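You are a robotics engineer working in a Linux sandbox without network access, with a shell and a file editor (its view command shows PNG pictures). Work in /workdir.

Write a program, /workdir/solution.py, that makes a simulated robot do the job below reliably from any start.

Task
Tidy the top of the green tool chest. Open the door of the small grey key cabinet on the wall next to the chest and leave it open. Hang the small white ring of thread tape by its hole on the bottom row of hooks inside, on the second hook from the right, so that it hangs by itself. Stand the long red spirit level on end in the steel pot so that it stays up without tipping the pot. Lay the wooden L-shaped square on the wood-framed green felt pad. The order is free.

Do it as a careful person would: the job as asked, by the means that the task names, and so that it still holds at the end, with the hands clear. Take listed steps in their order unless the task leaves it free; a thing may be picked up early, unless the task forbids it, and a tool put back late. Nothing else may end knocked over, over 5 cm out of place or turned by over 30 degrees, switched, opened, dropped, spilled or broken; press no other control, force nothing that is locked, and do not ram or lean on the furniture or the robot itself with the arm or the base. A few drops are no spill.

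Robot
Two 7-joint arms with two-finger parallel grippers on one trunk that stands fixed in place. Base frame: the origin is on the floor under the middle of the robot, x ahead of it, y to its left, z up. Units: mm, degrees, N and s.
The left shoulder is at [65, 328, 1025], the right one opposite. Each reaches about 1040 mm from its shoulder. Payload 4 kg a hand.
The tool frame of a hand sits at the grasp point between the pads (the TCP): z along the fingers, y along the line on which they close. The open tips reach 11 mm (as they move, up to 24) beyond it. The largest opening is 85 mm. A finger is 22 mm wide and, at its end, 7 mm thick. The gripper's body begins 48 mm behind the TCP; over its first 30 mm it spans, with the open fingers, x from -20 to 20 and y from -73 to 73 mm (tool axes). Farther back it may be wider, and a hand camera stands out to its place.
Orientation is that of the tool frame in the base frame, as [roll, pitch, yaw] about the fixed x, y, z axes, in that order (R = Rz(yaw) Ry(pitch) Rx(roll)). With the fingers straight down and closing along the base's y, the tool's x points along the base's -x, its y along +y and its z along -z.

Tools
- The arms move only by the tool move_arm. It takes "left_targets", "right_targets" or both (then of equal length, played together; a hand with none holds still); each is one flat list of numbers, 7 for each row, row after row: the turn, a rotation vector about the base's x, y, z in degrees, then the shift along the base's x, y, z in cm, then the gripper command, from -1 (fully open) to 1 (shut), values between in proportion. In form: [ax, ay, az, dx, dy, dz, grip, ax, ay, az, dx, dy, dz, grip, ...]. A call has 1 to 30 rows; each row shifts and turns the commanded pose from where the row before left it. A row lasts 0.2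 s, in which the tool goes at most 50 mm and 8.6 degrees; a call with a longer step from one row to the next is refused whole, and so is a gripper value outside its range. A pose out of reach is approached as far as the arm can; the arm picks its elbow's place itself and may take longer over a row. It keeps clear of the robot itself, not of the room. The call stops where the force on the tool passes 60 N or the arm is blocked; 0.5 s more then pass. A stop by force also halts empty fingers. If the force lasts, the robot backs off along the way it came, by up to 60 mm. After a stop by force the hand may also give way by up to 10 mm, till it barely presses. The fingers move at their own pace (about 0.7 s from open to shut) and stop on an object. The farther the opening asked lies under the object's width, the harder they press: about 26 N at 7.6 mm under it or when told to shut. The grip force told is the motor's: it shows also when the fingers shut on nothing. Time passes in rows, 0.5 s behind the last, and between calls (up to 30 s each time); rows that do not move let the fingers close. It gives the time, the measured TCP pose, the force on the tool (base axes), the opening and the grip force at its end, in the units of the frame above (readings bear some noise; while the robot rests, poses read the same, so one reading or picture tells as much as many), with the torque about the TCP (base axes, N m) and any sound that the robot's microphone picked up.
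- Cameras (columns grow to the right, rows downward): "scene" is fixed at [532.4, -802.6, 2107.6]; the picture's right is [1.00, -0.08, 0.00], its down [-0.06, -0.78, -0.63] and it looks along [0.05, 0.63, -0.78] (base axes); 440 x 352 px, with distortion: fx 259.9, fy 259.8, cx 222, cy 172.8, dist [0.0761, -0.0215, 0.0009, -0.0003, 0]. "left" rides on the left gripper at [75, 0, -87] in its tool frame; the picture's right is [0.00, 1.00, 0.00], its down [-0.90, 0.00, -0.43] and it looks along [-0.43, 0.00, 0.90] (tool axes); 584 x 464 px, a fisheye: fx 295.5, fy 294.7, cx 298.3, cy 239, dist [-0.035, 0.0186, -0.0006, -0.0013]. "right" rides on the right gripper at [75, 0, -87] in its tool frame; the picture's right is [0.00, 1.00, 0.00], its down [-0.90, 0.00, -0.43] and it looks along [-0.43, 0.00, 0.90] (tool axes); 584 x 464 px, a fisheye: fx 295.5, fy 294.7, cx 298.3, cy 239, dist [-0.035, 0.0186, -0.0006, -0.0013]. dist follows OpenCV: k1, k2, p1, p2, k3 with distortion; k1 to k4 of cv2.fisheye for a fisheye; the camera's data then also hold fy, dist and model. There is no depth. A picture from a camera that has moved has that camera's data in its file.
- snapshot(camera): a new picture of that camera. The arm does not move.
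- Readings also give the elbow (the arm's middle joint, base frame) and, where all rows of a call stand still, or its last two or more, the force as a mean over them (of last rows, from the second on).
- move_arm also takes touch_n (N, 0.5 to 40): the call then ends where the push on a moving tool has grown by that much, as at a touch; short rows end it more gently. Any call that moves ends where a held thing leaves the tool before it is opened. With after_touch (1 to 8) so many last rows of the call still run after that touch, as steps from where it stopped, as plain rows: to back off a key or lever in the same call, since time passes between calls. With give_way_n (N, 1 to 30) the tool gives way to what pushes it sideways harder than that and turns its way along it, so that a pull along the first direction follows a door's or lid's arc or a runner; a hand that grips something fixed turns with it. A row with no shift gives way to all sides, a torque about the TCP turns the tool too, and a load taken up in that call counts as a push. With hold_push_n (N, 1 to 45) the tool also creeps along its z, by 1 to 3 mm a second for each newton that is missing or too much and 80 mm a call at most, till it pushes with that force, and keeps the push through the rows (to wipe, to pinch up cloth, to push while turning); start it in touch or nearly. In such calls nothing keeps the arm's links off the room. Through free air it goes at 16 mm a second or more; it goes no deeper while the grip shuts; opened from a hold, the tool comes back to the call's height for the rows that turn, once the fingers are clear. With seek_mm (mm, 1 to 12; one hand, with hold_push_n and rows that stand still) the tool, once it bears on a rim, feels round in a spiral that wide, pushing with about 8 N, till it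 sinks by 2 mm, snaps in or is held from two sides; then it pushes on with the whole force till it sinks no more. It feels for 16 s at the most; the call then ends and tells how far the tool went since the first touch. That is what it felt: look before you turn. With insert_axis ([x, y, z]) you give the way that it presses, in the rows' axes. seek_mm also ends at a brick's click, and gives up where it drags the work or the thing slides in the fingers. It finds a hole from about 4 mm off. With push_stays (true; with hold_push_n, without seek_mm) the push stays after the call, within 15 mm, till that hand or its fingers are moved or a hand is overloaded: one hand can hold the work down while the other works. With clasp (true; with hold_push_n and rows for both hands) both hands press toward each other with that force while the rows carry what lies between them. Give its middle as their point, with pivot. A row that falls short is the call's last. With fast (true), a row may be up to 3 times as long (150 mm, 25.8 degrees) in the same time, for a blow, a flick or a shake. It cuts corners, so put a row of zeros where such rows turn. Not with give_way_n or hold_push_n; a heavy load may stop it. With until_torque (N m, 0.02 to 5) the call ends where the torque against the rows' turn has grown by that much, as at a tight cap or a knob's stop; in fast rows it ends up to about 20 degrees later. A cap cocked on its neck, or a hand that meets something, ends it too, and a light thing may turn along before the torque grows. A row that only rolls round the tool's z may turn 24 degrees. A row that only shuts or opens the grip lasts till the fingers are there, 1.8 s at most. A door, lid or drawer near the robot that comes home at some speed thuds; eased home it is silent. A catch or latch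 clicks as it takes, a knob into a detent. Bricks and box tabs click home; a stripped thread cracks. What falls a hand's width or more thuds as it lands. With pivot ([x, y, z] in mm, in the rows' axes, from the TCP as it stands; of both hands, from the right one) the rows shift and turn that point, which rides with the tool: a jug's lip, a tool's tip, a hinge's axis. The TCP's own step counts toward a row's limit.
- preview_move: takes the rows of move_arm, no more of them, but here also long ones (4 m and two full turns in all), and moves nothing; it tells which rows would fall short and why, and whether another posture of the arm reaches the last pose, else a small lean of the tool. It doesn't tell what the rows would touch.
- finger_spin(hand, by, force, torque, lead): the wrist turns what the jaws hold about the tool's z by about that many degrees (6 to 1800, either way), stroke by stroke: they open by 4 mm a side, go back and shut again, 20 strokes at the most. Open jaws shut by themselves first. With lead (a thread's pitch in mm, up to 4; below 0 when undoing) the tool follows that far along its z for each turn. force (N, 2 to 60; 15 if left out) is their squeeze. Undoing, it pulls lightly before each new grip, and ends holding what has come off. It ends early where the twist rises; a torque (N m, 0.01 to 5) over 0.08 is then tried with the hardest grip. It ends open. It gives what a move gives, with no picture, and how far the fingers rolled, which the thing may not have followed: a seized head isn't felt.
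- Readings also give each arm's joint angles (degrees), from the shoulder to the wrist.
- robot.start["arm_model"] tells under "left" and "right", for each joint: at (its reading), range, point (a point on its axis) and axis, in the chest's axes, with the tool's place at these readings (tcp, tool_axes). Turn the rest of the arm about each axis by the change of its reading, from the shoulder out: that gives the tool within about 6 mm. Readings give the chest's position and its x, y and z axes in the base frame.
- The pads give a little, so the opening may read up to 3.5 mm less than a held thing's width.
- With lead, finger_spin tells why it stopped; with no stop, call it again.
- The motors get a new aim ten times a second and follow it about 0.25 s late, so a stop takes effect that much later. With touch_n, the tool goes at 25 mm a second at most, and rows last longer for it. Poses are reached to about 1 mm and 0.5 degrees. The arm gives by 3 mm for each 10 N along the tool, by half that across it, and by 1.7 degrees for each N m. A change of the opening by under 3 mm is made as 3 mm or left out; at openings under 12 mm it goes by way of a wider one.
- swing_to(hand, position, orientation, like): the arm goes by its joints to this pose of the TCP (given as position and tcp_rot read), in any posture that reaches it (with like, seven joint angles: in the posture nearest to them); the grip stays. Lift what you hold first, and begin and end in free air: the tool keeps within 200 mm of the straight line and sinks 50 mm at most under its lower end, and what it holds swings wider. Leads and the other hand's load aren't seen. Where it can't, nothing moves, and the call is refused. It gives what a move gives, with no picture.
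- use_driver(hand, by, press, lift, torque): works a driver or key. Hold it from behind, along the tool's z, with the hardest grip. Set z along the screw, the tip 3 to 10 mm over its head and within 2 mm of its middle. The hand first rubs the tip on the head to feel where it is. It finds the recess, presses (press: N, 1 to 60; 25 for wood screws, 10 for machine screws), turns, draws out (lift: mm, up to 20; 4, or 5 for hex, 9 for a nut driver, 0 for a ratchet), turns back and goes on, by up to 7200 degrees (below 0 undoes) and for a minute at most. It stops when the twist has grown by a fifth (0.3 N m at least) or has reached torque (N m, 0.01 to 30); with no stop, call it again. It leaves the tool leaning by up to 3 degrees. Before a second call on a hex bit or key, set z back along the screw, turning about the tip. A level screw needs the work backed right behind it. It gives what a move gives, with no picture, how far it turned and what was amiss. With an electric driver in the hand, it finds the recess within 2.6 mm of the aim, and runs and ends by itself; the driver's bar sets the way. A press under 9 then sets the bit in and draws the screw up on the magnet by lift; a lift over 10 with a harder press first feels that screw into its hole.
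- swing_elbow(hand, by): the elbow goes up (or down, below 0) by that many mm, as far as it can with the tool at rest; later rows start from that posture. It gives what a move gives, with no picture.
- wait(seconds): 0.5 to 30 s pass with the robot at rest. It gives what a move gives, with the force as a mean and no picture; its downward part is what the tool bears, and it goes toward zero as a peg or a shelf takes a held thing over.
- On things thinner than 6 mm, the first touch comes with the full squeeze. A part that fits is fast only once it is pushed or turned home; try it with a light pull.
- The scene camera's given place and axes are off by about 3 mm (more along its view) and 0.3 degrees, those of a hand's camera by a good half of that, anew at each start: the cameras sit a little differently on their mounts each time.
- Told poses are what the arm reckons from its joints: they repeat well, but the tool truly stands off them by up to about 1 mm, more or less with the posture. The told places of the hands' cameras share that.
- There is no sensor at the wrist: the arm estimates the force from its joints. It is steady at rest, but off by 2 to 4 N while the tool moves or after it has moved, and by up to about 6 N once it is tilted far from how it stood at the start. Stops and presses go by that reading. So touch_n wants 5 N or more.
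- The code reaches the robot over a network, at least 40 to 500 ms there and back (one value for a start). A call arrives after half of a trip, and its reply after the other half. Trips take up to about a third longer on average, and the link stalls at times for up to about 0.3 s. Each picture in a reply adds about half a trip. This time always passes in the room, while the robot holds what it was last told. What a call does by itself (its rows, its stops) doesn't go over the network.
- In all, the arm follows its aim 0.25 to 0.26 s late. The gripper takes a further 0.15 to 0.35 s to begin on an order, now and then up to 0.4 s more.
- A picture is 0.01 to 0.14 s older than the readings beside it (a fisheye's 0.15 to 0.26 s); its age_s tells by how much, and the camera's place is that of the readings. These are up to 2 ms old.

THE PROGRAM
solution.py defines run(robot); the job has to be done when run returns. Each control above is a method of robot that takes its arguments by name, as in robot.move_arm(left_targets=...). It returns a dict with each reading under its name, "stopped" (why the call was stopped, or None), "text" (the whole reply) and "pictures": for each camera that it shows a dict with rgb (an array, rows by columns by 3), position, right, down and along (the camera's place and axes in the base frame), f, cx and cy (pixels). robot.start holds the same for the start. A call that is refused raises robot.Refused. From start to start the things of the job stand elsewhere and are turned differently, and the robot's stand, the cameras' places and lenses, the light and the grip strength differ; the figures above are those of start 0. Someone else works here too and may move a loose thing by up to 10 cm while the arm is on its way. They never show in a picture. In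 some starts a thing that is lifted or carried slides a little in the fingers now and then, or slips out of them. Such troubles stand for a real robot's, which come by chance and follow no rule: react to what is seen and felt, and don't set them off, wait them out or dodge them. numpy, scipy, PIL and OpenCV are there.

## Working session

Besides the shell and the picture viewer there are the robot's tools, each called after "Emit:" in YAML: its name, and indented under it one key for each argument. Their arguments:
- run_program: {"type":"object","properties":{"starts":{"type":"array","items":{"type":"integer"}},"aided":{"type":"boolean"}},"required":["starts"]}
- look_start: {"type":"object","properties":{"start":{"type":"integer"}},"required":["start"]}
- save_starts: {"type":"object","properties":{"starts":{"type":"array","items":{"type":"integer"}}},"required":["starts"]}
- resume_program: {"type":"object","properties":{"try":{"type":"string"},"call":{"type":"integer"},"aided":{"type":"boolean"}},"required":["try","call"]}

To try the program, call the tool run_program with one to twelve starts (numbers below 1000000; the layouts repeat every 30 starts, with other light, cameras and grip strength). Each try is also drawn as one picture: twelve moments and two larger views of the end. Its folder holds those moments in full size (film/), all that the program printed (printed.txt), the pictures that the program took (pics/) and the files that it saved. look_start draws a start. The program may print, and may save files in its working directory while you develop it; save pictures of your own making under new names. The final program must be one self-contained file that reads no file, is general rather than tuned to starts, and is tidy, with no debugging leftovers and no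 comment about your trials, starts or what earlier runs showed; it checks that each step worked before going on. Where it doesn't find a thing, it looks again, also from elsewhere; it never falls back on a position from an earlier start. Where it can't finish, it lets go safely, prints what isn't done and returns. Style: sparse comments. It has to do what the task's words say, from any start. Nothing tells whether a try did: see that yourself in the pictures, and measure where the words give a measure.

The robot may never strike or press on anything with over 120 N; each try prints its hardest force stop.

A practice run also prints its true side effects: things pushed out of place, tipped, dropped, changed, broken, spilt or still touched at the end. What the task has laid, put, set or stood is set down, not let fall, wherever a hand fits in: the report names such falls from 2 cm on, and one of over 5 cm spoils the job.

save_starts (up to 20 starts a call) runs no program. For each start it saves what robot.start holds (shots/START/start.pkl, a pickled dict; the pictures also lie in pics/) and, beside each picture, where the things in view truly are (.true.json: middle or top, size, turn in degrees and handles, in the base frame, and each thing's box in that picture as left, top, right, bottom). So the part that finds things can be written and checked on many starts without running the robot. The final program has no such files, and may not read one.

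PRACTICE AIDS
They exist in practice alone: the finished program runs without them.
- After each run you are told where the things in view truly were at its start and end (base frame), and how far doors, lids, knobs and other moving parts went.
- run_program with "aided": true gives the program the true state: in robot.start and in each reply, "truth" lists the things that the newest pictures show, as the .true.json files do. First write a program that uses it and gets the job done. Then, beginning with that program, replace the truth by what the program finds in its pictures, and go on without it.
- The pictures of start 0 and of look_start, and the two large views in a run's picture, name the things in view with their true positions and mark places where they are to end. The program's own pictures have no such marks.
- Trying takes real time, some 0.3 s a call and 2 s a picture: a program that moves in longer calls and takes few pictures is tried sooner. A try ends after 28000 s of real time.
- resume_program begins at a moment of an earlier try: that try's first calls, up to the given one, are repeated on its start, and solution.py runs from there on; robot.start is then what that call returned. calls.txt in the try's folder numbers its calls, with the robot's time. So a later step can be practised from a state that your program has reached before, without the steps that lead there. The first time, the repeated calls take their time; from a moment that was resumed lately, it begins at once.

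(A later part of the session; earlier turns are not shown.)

View /workdir/runs/014_start27/film.png

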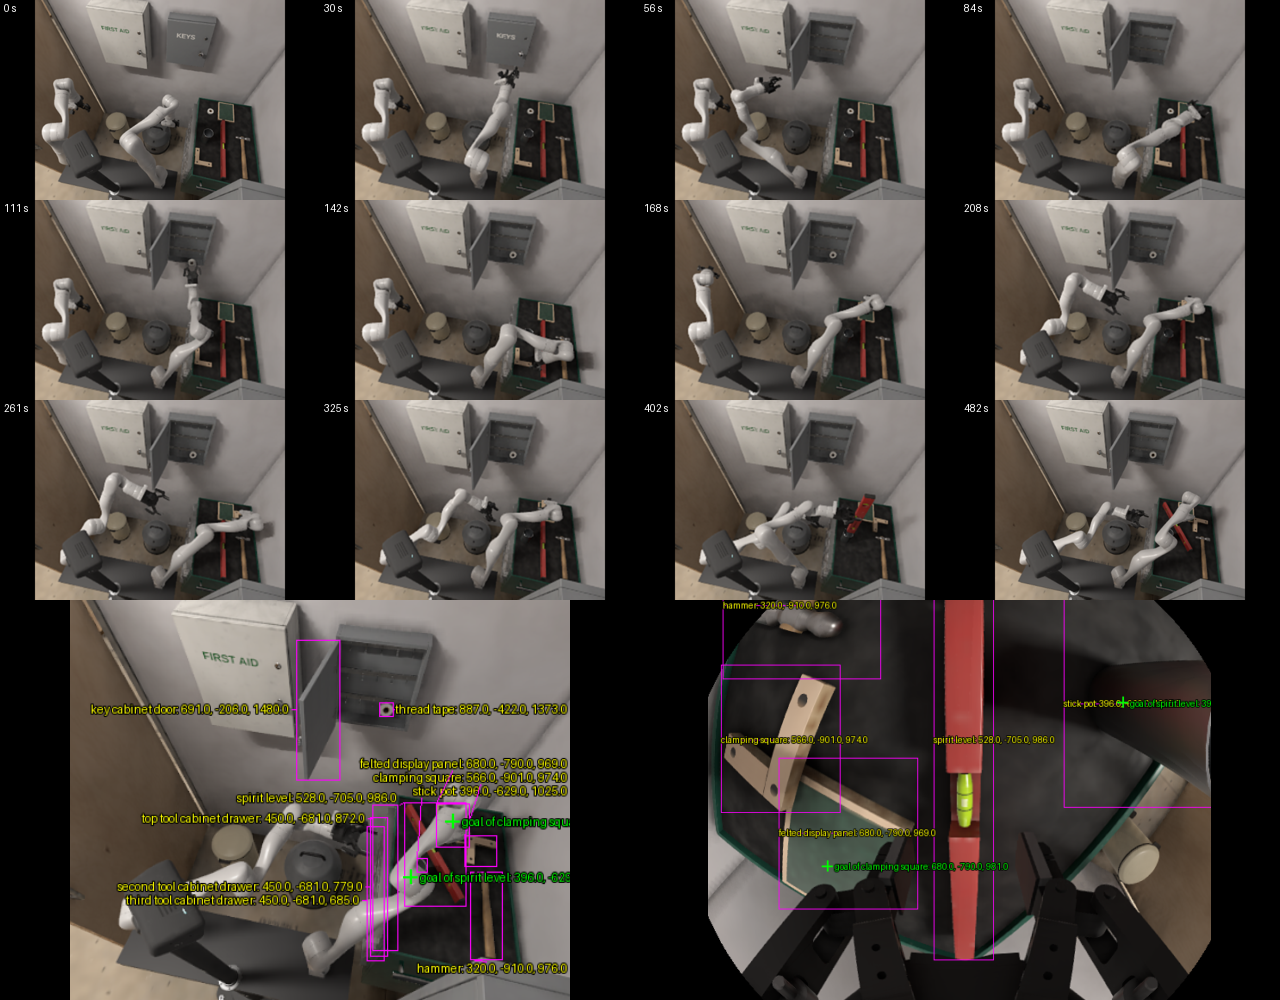

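```bash
cd /workdir && cat > dev/lg.sh <<'E'
#!/bin/bash
# lg.sh run [from] [to]: compact log
sed 's/stopped in row \([0-9]*\) (\([a-z]*\) hand): the force on the tool changed by as much as was asked[^)]*/TOUCH\1/; s/<<module>//' /workdir/runs/$1/log.txt | grep -v ' 0.00 0 d' | awk -v a=${2:-0} -v b=${3:-99999} '{t=substr($0,2,5)+0; if(t>=a&&t<=b)print}' | cut -c1-175
E
chmod +x dev/lg.sh; dev/lg.sh 014_start27 215 262 | grep -v ' sw '; echo ...; dev/lg.sh 014_start27 355 | grep -v ' sw '
```

```text
[216.3 c103]   mv r lower<set_aside 3 [  0.    0.3 -53.6] p [ 614.  -855.3 1005.5] F [-0.2  1.  -1.5] o 30.0 TOUCH3
[216.3 c103] PRINT free_hands: the right arm did not get where it was sent (TOUCH3)
[216.3 c103] PLAN set_aside<free_hands right 4 [ 574.2 -856.  1046.3] [-180.   -30.     1.4] 
[222.2 c105]   mv r lower<set_aside 3 [ -0.9   0.1 -53.9] p [ 575.5 -855.1 1005.3] F [-0.4  2.9  0.4] o 30.0 TOUCH3
[222.2 c105] PRINT free_hands: the right arm did not get where it was sent (TOUCH3)
[222.2 c105] PLAN set_aside<free_hands right 22 [ 574.2 -856.  1046.3] [-180.   -30.     1.4] 
[228.3 c107]   mv r lower<set_aside 3 [ -0.1   0.3 -53.8] p [ 574.7 -855.5 1005.3] F [ 1.3  1.5 -0.5] o 30.0 TOUCH3
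[228.3 c107] PRINT free_hands: the right arm did not get where it was sent (TOUCH3)
[228.3 c107] PRINT stand_level: no hand reaches the level
[228.3 c107] PRINT stand_level: no hand reaches the level
[228.3 c107] PRINT stand_level: no hand reaches the level
[228.3 c107] PRINT stand_level: no hand reaches the level
[228.3 c107] PLAN set_aside<free_hands right 24 [ 654.2 -816.  1046.3] [-180.   -30.     1.4] 
[234.3 c109]   mv r lower<set_aside 3 [ -0.3   0.  -53.7] p [ 654.1 -815.9 1005.2] F [-0.3  0.6  2.5] o 30.0 TOUCH3
[234.3 c109] PRINT free_hands: the right arm did not get where it was sent (TOUCH3)
[234.3 c109] PLAN set_aside<free_hands right 23 [ 654.2 -816.  1046.3] [-180.   -30.     1.4] 
[239.6 c111]   mv r lower<set_aside 3 [ -0.7  -0.6 -53.5] p [ 653.9 -816.5 1005.2] F [1.6 1.5 1.6] o 30.0 TOUCH3
[239.6 c111] PRINT free_hands: the right arm did not get where it was sent (TOUCH3)
[239.6 c111] PLAN set_aside<free_hands right 21 [ 614.2 -856.  1046.3] [-180.   -30.     1.4] 
[245.2 c113]   mv r lower<set_aside 3 [  0.4   0.5 -53.7] p [ 614.4 -855.7 1005.2] F [ 1.2  1.  -0.3] o 30.0 TOUCH3
[245.2 c113] PRINT free_hands: the right arm did not get where it was sent (TOUCH3)
[245.2 c113] PLAN set_aside<free_hands right 2 [ 574.2 -856.  1046.3] [-180.   -30.     1.4] 
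[250.4 c115]   mv r lower<set_aside 3 [  0.   -0.7 -53.9] p [ 574.3 -855.8 1005.1] F [-0.3  3.1 -0.1] o 30.0 TOUCH3
[250.4 c115] PRINT free_hands: the right arm did not get where it was sent (TOUCH3)
[250.4 c115] PLAN set_aside<free_hands right 26 [ 640.7 -845.6 1046.3] [-180.   -30.   -28.6] 
[257.4 c117]   mv r lower<set_aside 3 [  0.1  -0.5 -53.7] p [ 641.2 -845.5 1004.9] F [-1.6  0.  -0.4] o 30.0 TOUCH3
[257.4 c117] PRINT free_hands: the right arm did not get where it was sent (TOUCH3)
[257.4 c117] PLAN set_aside<free_hands right 10 [ 574.2 -856.  1046.3] [-180.   -30.     1.4] 
...
[355.8 c166]   mv r lower<set_aside 19 [  1.    0.3 -18.5] p [ 530.9 -857.1  993.4] F [-1.   1.9  1.4] o 30.0 TOUCH5
[357.6 c167]   mv r lower<set_aside 19 [  0.5   0.4 -18.7] p [ 530.8 -857.   993.4] F [-0.7  1.9  0.8] o 30.0 TOUCH6
[359.6 c168]   mv r grip<release 3 [0. 0. 0.] p [ 530.9 -856.9  993.2] F [-0.2  1.1 -0.4] o 62.4 
[361.4 c169]   mv r release<set_aside 6 [-24.3  -0.6  67.5] p [ 506.5 -857.2 1061.8] F [-2.   0.2  0.3] o 62.4 
[364.9 c170]   mv r grip<take 3 [0. 0. 0.] p [ 506.7 -857.  1061.9] F [-2.1  0.6  0.1] o 54.3 
[364.9 c170] PLAN take<stand_level right 6 [ 354.5 -763.3 1061.4] [-180.    -0.    -0.2] tilt 0 lean 0
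[369.3 c174]   PIC 28 right picture<take
[369.3 c174]     fit LEVEL update<confirm 1.00 112 d [-2.5  3.5  0.1] [-0.  -0.   0.1]
[369.3 c174]     fit POT update<confirm 1.00 13 d [-1.1 -1.1 -0. ] [0. 0. 0.]
[369.3 c174]     fit SQUARE update<confirm 0.80 8 d [ 1.4 -3.8  0. ] [ 0.  -0.  -1.7]
[370.9 c175]   mv r take<stand_level 1 [-2.8  3.7 -0.3] p [ 352.3 -759.4 1061. ] F [-1.3  1.8 -2.3] o 54.3 
[374.6 c176]   mv r take<stand_level 3 [ -0.3  -0.4 -74.6] p [ 351.  -760.1  985.9] F [0.4 0.2 0.6] o 54.3 
[375.8 c178]   PIC 29 right picture<take
[375.8 c178]     fit LEVEL update<confirm 1.00 52 d [-0.6 -0.  -0.5] [-0. -0.  0.]
[378.4 c179]   mv r grip<take 3 [0. 0. 0.] p [ 351.  -760.2  986.2] F [0.6 0.2 0.5] o 22.0 
[380.8 c180]   mv r take<stand_level 9 [ 1.   0.4 75.2] p [ 352.2 -760.  1061.3] F [-1.3  1.9 -6.6] o 22.0 
[382.0 c182]   PIC 30 right picture<take
[382.0 c182]     fit LEVEL measure_grip<take 1.00 32 d [-0.8 -0.2 -0.6] [ 0.1  0.1 -0.2]
[382.0 c182]   grip level [-0.4 -0.2  1.6] [-90.  -0.  -0.]
[382.0 c182] PLAN carry<stand_level right 23 [ 395.1 -628.  1337.4] [-43.3 -89.9 133.4] 
[386.5 c183] REFUSED swing_to it found no way there; nothing moved [ 38.6  37.2  96.1  92.6  87.   -1.2 -96.2]
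[395.6 c188]   PIC 31 right picture<stand_level
[395.6 c188]     fit LEVEL measure_grip<stand_level 1.00 34 d [-0.4 -5.2 -1. ] [-0.2 -0.1  0.1]
[395.6 c188]   grip level [-1.4  0.2  6.8] [-89.9   0.2   0.1]
[395.6 c188] PLAN watch_pot<stand_level left 50 [ 427.2 -448.5 1143.6] [ -0.  -89.2  80. ] 
[401.7 c191]   PIC 32 left picture<stand_level
[401.7 c191]     fit LEVEL measure_grip<stand_level 0.97 84 d [-2.2 -4.4  1.1] [-2.4  0.3 -0.3]
[401.7 c191]   grip level [-0.3  2.4 11.2] [-90.2   2.6  -0.2]
[401.7 c191]     fit POT update<confirm 0.77 46 d [-0.3 -1.9  0.1] [0. 0. 0.]
[401.7 c191]   search pad [ 681.4 -795.2  969.2] [-0.  -0.  -0.1]
[401.7 c191]     fit SQUARE update<confirm 0.40 44 d [ 2.3 -2.7  0. ] [-0.  -0.   0.7]
[401.7 c191] PRINT stand_level: the right arm has no room for its next move
[401.7 c191] PLAN carry<stand_level right 55 [ 393.4 -620.2 1337.8] [-175.6  -87.4  -74.2] 
[408.7 c195]   PIC 33 right picture<stand_level
[408.7 c195]     fit LEVEL measure_grip<stand_level 1.00 34 d [ 0.2  3.5 -1.3] [ 1.3  0.7 -0.4]
[408.7 c195]   grip level [-1.8  1.   8. ] [-90.6   1.1  -0.4]
[408.7 c195] PLAN watch_pot<stand_level left 35 [ 427.  -450.4 1143.7] [ -0.  -89.2  80. ] 
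[411.3 c198]   PIC 34 left picture<stand_level
[411.3 c198]     fit LEVEL measure_grip<stand_level 0.90 94 d [-2.2 -3.2  1.7] [-0.7 -0.  -0.2]
[411.3 c198]   grip level [ 0.   4.1 10.2] [-90.8   1.7  -0.6]
[411.3 c198]     fit POT update<confirm 0.73 38 d [0.2 0.3 0.1] [0. 0. 0.]
[411.3 c198]     fit PAD update<confirm 0.95 129 d [ 0.3 -0.   0.1] [ 0.   0.  -0.1]
[413.3 c199]   mv r stand_level 1 [ 2.   0.2 -0.3] p [ 395.8 -620.3 1337.2] F [-0.6 -2.1 -5.7] o 22.0 
[414.4 c201]   PIC 35 left picture<stand_level
[414.4 c201]     fit LEVEL measure_grip<stand_level 0.90 94 d [-0.8 -1.9 -0.5] [-0.   0.  -0.1]
[414.4 c201]   grip level [-0.4  5.6 11.7] [-91.    1.8  -0.6]
[414.4 c201]     fit POT update<confirm 0.75 38 d [0.  0.1 0.1] [0. 0. 0.]
[414.4 c201]     fit PAD update<confirm 0.94 129 d [-0.   0.1  0.1] [0. 0. 0.]
[416.5 c202]   mv r stand_level 2 [  0.4   2.1 -15.5] p [ 396.1 -618.2 1322.5] F [-0.2 -0.9 -4.9] o 22.0 
[419.0 c203]   mv r stand_level 14 [  0.2  -0.  -20.7] p [ 396.2 -617.9 1313. ] F [-1.7 -1.5 -3.9] o 22.0 TOUCH9
[420.3 c204]   mv r stand_level 3 [ 0.1 -0.3 24.8] p [ 396.3 -618.8 1337.7] F [ 0.4 -1.  -7.5] o 22.0 
[420.3 c204] PRINT stand_level: the level met the pot's rim
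[420.3 c204] PLAN carry<stand_level right 74 [ 396.3 -618.2 1337.8] [-160.6  -88.1  -88.5] 
[431.8 c210]   PIC 36 right picture<stand_level
[431.8 c210]     fit LEVEL measure_grip<stand_level 0.71 25 d [ 4.3 -5.3 -3.7] [-5.9 -1.1 -0.6]
[431.8 c210]     fit LEVEL measure_grip<stand_level 0.71 24 d [ 0.1  5.6 19.2] [-9.4 -2.2 -0.5]
[431.8 c210]     fit LEVEL measure_grip<stand_level 0.58 19 d [ 1.5  1.3 -6.7] [ 4.   2.7 -0.4]
[431.8 c210]     fit LEVEL measure_grip<stand_level 0.28 8 d [-1.7  5.  -0.7] [11.7  4.1  0.1]
[431.8 c210]     fit LEVEL measure_grip<stand_level 0.65 22 d [ 0.1  6.3 17.2] [-15.5  -4.7  -0.7]
[431.8 c210]     fit LEVEL measure_grip<stand_level 0.68 21 d [ 3.6 -4.4 -6.4] [-4.4 -0.5 -0.5]
[431.8 c210]     fit LEVEL measure_grip<stand_level 0.64 21 d [  6.5 -12.7  -4.8] [ 9.8  4.9 -0.4]
[431.8 c210]     fit LEVEL measure_grip<stand_level 0.40 21 d [ 2.7 -6.  -1.8] [-13.2  -5.4  -0.2]
[431.8 c210]     fit LEVEL measure_grip<stand_level 0.66 21 d [ 3.  -3.8  6.9] [-9.4 -2.3 -0.6]
[431.8 c210]     fit LEVEL measure_grip<stand_level 0.48 20 d [ 4.1 -7.1 -4.6] [ 7.9  4.3 -0.5]
[431.8 c210]     fit LEVEL measure_grip<stand_level 0.71 24 d [-0.4  7.   5.7] [-9.  -2.  -0.5]
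[431.8 c210]     fit LEVEL measure_grip<stand_level 0.68 23 d [ 3.9 -3.5 -0.9] [ 1.4  1.7 -0.6]
[431.8 c210]     fit LEVEL measure_grip<stand_level 0.30 9 d [-2.9  8.6 -1. ] [12.8  4.5  0.1]
[431.8 c210]     fit LEVEL measure_grip<stand_level 0.67 22 d [-2.4 12.2 -6.6] [-12.7  -3.6  -0.6]
[431.8 c210]     fit LEVEL measure_grip<stand_level 0.71 25 d [ 4.3 -5.3 -3.7] [-5.9 -1.1 -0.6]
[431.8 c210]     fit LEVEL measure_grip<stand_level 0.62 20 d [  6.5 -12.2  -9.8] [ 9.1  4.7 -0.5]
[431.8 c210]     fit LEVEL measure_grip<stand_level 0.31 16 d [ 2.3 -5.2 -0.7] [-11.6  -4.8  -0.2]
[431.8 c210]     fit LEVEL measure_grip<stand_level 0.69 22 d [ 2.5 -1.7 -5.5] [-9.  -2.2 -0.7]
[431.8 c210]     fit LEVEL measure_grip<stand_level 0.47 21 d [  4.   -6.1 -10.9] [ 7.5  4.2 -0.6]
[431.8 c210]     fit LEVEL measure_grip<stand_level 0.71 24 d [-1.1  8.8 -7.5] [-8.3 -1.7 -0.5]
[431.8 c210]     fit LEVEL measure_grip<stand_level 0.68 23 d [  2.9  -0.7 -14.1] [ 3.   2.3 -0.6]
[431.8 c210]     fit LEVEL measure_grip<stand_level 0.68 23 d [  8.2 -15.2 -21.5] [11.9  5.7 -0.5]
[431.8 c210]     fit LEVEL measure_grip<stand_level 0.76 26 d [-1.4 10.9 -9.4] [-13.2  -3.8  -0.7]
[431.8 c210]     fit LEVEL measure_grip<stand_level 0.59 20 d [ 4.1 -4.4 -8. ] [-6.2 -1.1 -0.7]
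[431.8 c210]     fit LEVEL measure_grip<stand_level 0.65 20 d [  6.1 -10.3 -22.4] [ 9.3  4.8 -0.5]
[431.8 c210]     fit LEVEL measure_grip<stand_level 0.20 10 d [ 1.2 -2.7 -0.5] [-8.3 -3.4 -0.2]
[431.8 c210]     fit LEVEL measure_grip<stand_level 0.51 18 d [ 2.4 -0.9 -7.6] [-9.5 -2.4 -0.7]
[431.8 c210]     fit LEVEL measure_grip<stand_level 0.34 17 d [ 4.  -5.9 -6.7] [ 5.7  3.5 -0.7]
[431.8 c210]   grip level [-0.1  3.1  0.4] [-91.6  -4.6  -1.6]
[431.8 c210] PLAN watch_pot<stand_level left 35 [ 427.2 -450.1 1143.8] [ -0.  -89.2  80. ] 
[434.8 c213]   PIC 37 left picture<stand_level
[434.8 c213]     fit LEVEL measure_grip<stand_level 0.12 13 d [ 3.2 -4.9 -1. ] [1.9 0.7 0. ]
[434.8 c213]     fit LEVEL measure_grip<stand_level 0.89 93 d [  6.6 -13.6  12.3] [10.8  4.2  0.1]
[434.8 c213]     fit LEVEL measure_grip<stand_level 0.75 82 d [ 3.1 -6.3  3.3] [-7.2 -2.8 -0.1]
[434.8 c213]     fit LEVEL measure_grip<stand_level 0.90 94 d [ 3.  -6.3 12.2] [11.1  4.3  0.2]
[434.8 c213]     fit LEVEL measure_grip<stand_level 0.16 17 d [ 3.1 -4.1  8.4] [-6.2 -2.4 -0.1]
[434.8 c213]     fit LEVEL measure_grip<stand_level 0.75 82 d [-0.6  1.4  3.1] [-7.  -2.8 -0. ]
[434.8 c213]     fit LEVEL measure_grip<stand_level 0.90 94 d [-0.8  1.3 12.1] [11.4  4.3  0.2]
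[434.8 c213]     fit LEVEL measure_grip<stand_level 0.11 10 d [-0.2  0.6  1.2] [ 0.6  0.2 -0. ]
[434.8 c213]     fit LEVEL measure_grip<stand_level 0.89 92 d [  6.7 -12.6  -0.6] [11.   4.2  0.1]
[434.8 c213]     fit LEVEL measure_grip<stand_level 0.12 13 d [ 3.2 -4.9 -1. ] [1.9 0.7 0. ]
[434.8 c213]     fit LEVEL measure_grip<stand_level 0.90 94 d [ 3.1 -5.3 -0.8] [11.3  4.3  0.1]
[434.8 c213]     fit LEVEL measure_grip<stand_level 0.08 8 d [ 0.3  0.2 -3.7] [-2.6 -1.  -0. ]
[434.8 c213]     fit LEVEL measure_grip<stand_level 0.90 94 d [-0.6  1.7 -0.5] [-6.8 -2.8 -0. ]
[434.8 c213]     fit LEVEL measure_grip<stand_level 0.90 94 d [-0.6  2.2 -0.9] [11.6  4.3  0.2]
[434.8 c213]     fit LEVEL measure_grip<stand_level 0.09 8 d [-0.1 -0.4  2.9] [0.3 0.1 0. ]
[434.8 c213]     fit LEVEL measure_grip<stand_level 0.83 75 d [  6.6 -12.    0. ] [10.8  4.2  0.1]
[434.8 c213]     fit LEVEL measure_grip<stand_level 0.11 10 d [-0.5  0.7  1. ] [2.9 1.1 0. ]
[434.8 c213]     fit LEVEL measure_grip<stand_level 0.84 76 d [ 3.1 -5.  -2.4] [11.3  4.3  0.1]
[434.8 c213]     fit LEVEL measure_grip<stand_level 0.13 12 d [ 1.5 -2.1 -2.8] [-4.9 -1.9 -0. ]
[434.8 c213]     fit LEVEL measure_grip<stand_level 0.90 94 d [ -0.5   2.7 -13.8] [-6.6 -2.9 -0.1]
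[434.8 c213]     fit LEVEL measure_grip<stand_level 0.82 81 d [-0.7  2.1 -7. ] [11.5  4.3  0.2]
[434.8 c213]   grip level [-0.6  2.2  6.6] [-91.9   3.3  -1.5]
[434.8 c213]     fit POT update<confirm 0.74 37 d [ 0.  -0.   0.1] [0. 0. 0.]
[434.8 c213]     fit PAD update<confirm 0.94 128 d [0.  0.  0.1] [0. 0. 0.]
[437.3 c214]   mv r stand_level 2 [-1.3 -5.6  0.3] p [ 395.  -624.1 1338.1] F [ 3.3  0.3 -4.9] o 22.0 
[438.4 c216]   PIC 38 left picture<stand_level
[438.4 c216]     fit LEVEL measure_grip<stand_level 0.90 94 d [ 0.1 -1.1  0.5] [ 0.5  0.1 -0. ]
[438.4 c216]   grip level [-0.   2.4  7.6] [-91.9   2.8  -1.4]
[438.4 c216]     fit POT update<confirm 0.74 37 d [0.  0.2 0.1] [0. 0. 0.]
[438.4 c216]     fit PAD update<confirm 0.95 129 d [-0.1  0.2  0.1] [ 0.  0. -0.]
[440.7 c217]   mv r stand_level 3 [ -0.2   1.1 -16.5] p [ 395.1 -623.1 1321.3] F [ 1.3 -0.5 -4.3] o 22.0 
[443.3 c218]   mv r stand_level 14 [ -0.3   0.1 -19.8] p [ 394.9 -622.9 1312.9] F [ 0.6 -0.7 -3.2] o 22.0 TOUCH10
[444.6 c219]   mv r stand_level 3 [-0.1 -0.1 24.6] p [ 394.3 -622.8 1337.5] F [-1.7 -1.2 -5.6] o 22.0 
[444.6 c219] PRINT stand_level: the level met the pot's rim
[444.6 c219] PLAN carry<stand_level right 47 [ 394.8 -623.  1337.5] [-153.2  -86.8  -95. ] 
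[452.1 c223]   PIC 39 right picture<stand_level
[452.1 c223]     fit LEVEL measure_grip<stand_level 1.00 34 d [ 0.5 -0.  -1.4] [ 2.2  0.  -0.1]
[452.1 c223]   grip level [-1.4  2.   7.8] [-91.9   0.7  -0.6]
[452.1 c223] PLAN watch_pot<stand_level left 35 [ 427.3 -449.8 1143.9] [ -0.  -89.2  80. ] 
[454.7 c226]   PIC 40 left picture<stand_level
[454.7 c226]     fit LEVEL measure_grip<stand_level 0.90 94 d [-1.  -1.5  2.5] [-0.8 -0.3 -0.1]
[454.7 c226]   grip level [1.2 3.5 8.7] [-92.    1.6  -0.6]
[454.7 c226]     fit POT update<confirm 0.72 36 d [0.  0.  0.1] [0. 0. 0.]
[454.7 c226]     fit PAD update<confirm 0.95 129 d [-0.1  0.1  0.1] [0. 0. 0.]
[456.6 c227]   mv r stand_level 1 [ 0.2  1.5 -1.3] p [ 395.6 -621.  1336.5] F [ 0.  -0.8 -4.3] o 22.0 
[457.7 c229]   PIC 41 left picture<stand_level
[457.7 c229]     fit LEVEL measure_grip<stand_level 0.90 94 d [-0.1 -0.8 -0.6] [ 0.1 -0.  -0. ]
[457.7 c229]   grip level [0.7 3.9 9.4] [-92.    1.5  -0.6]
[457.7 c229]     fit POT update<confirm 0.74 37 d [0.  0.1 0.1] [0. 0. 0.]
[457.7 c229]     fit PAD update<confirm 0.94 128 d [-0.  -0.   0.1] [0. 0. 0.]
[459.9 c230]   mv r stand_level 3 [ -0.1   0.5 -16.1] p [ 395.9 -621.1 1320. ] F [-0.4  0.8 -4.4] o 22.0 
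[462.2 c231]   mv r stand_level 13 [ -0.4   0.5 -19.4] p [ 395.7 -621.  1313. ] F [-1.2 -0.4 -4.2] o 22.0 TOUCH8
[463.2 c232]   mv r stand_level 2 [-0.2  0.4 23.6] p [ 395.1 -620.1 1336.9] F [-1.8  1.2 -5.8] o 22.0 
[463.2 c232] PRINT stand_level: the level met the pot's rim
[463.2 c232] PLAN set_aside<free_hands right 67 [ 528.9 -703.2 1054.8] [-178.     1.5 -150.6] 
[474.1 c235]   mv r lower<set_aside 3 [ -0.    0.3 -53.8] p [ 529.1 -702.8 1000.7] F [ 2.   0.5 -4.8] o 22.0 
[477.6 c236]   mv r lower<set_aside 16 [ -0.2  -0.4 -15.9] p [ 528.9 -703.2  991.6] F [ 0.3  0.4 -2.6] o 22.0 TOUCH14
[479.4 c237]   mv r grip<release 3 [0. 0. 0.] p [ 528.9 -703.2  991.7] F [ 0.4  0.3 -1. ] o 53.6 
[481.5 c238]   mv r release<set_aside 7 [-1.6  0.8 83. ] p [ 527.6 -701.4 1075.2] F [ 1.   0.6 -1. ] o 53.6 
[481.5 c238] PRINT Not done: lay the square on the pad; stand the level in the pot
[481.5 c238] cpu 78.699974246
```

```bash
cd /workdir && ls runs/014_start27/pics | grep png | tr '\n' ' '; cat dev/mont.py
```

```text
000_left.png 000_right.png 000_scene.png 005_right.png 013_right.png 038_right.png 046_right.png 051_right.png 056_right.png 066_right.png 069_right.png 077_right.png 085_right.png 090_right.png 095_right.png 101_right.png 110_left.png 115_right.png 118_left.png 123_right.png 126_left.png 131_right.png 163_left.png 169_right.png 173_left.png 179_right.png 183_left.png 187_right.png 191_left.png 196_right.png 214_right.png 218_right.png 223_right.png 230_right.png 234_left.png 238_right.png 241_left.png 244_left.png 254_right.png 257_left.png 260_left.png 268_right.png 271_left.png 274_left.png import sys,cv2,numpy as np
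out=sys.argv[1]; cols=int(sys.argv[2]); sc=float(sys.argv[3]); fs=sys.argv[4:]
ims=[]
for f in fs:
    im=cv2.imread(f)
    if ims: im=cv2.resize(im,ims[0].shape[1::-1],interpolation=cv2.INTER_CUBIC)
    else: im=cv2.resize(im,None,fx=sc,fy=sc,interpolation=cv2.INTER_CUBIC if sc>1 else cv2.INTER_AREA)
    cv2.putText(im,f.split('/')[-1][:-4],(4,14),0,0.45,(0,255,255),1); ims.append(im)
while len(ims)%cols: ims.append(np.zeros_like(ims[0]))
cv2.imwrite('/workdir/pics/'+out+'.png',np.vstack([np.hstack(ims[i:i+cols]) for i in range(0,len(ims),cols)]))
```

```bash
cd /workdir/runs/014_start27/pics && python ../../../dev/mont.py m 3 0.9 090_right.png 095_right.png 101_right.png 223_right.png 230_right.png 234_left.png 051_right.png 069_right.png 077_right.png; sed -n 1,30p ../calls.txt | cut -c1-150
```

```text
1 4.3 s swing_to
2 7.5 s swing_to
3 8.6 s wait
4 8.7 s snapshot
5 18.5 s swing_to
6 20.8 s swing_to
7 22.9 s swing_to
8 24.1 s wait
9 24.2 s snapshot
10 28.0 s move_arm
11 30.2 s swing_to
12 32.5 s swing_to
13 33.4 s move_arm
14 36.8 s move_arm
15 38.7 s move_arm
16 45.3 s move_arm
17 48.0 s move_arm
18 51.3 s move_arm
19 53.0 s move_arm
20 56.4 s swing_to
21 58.0 s swing_to
22 59.6 s swing_to
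23 61.6 s swing_to
24 63.7 s swing_to
25 65.9 s swing_to
26 67.0 s wait
27 67.3 s snapshot
28 78.2 s move_arm
29 81.2 s swing_to
30 83.9 s swing_to
```

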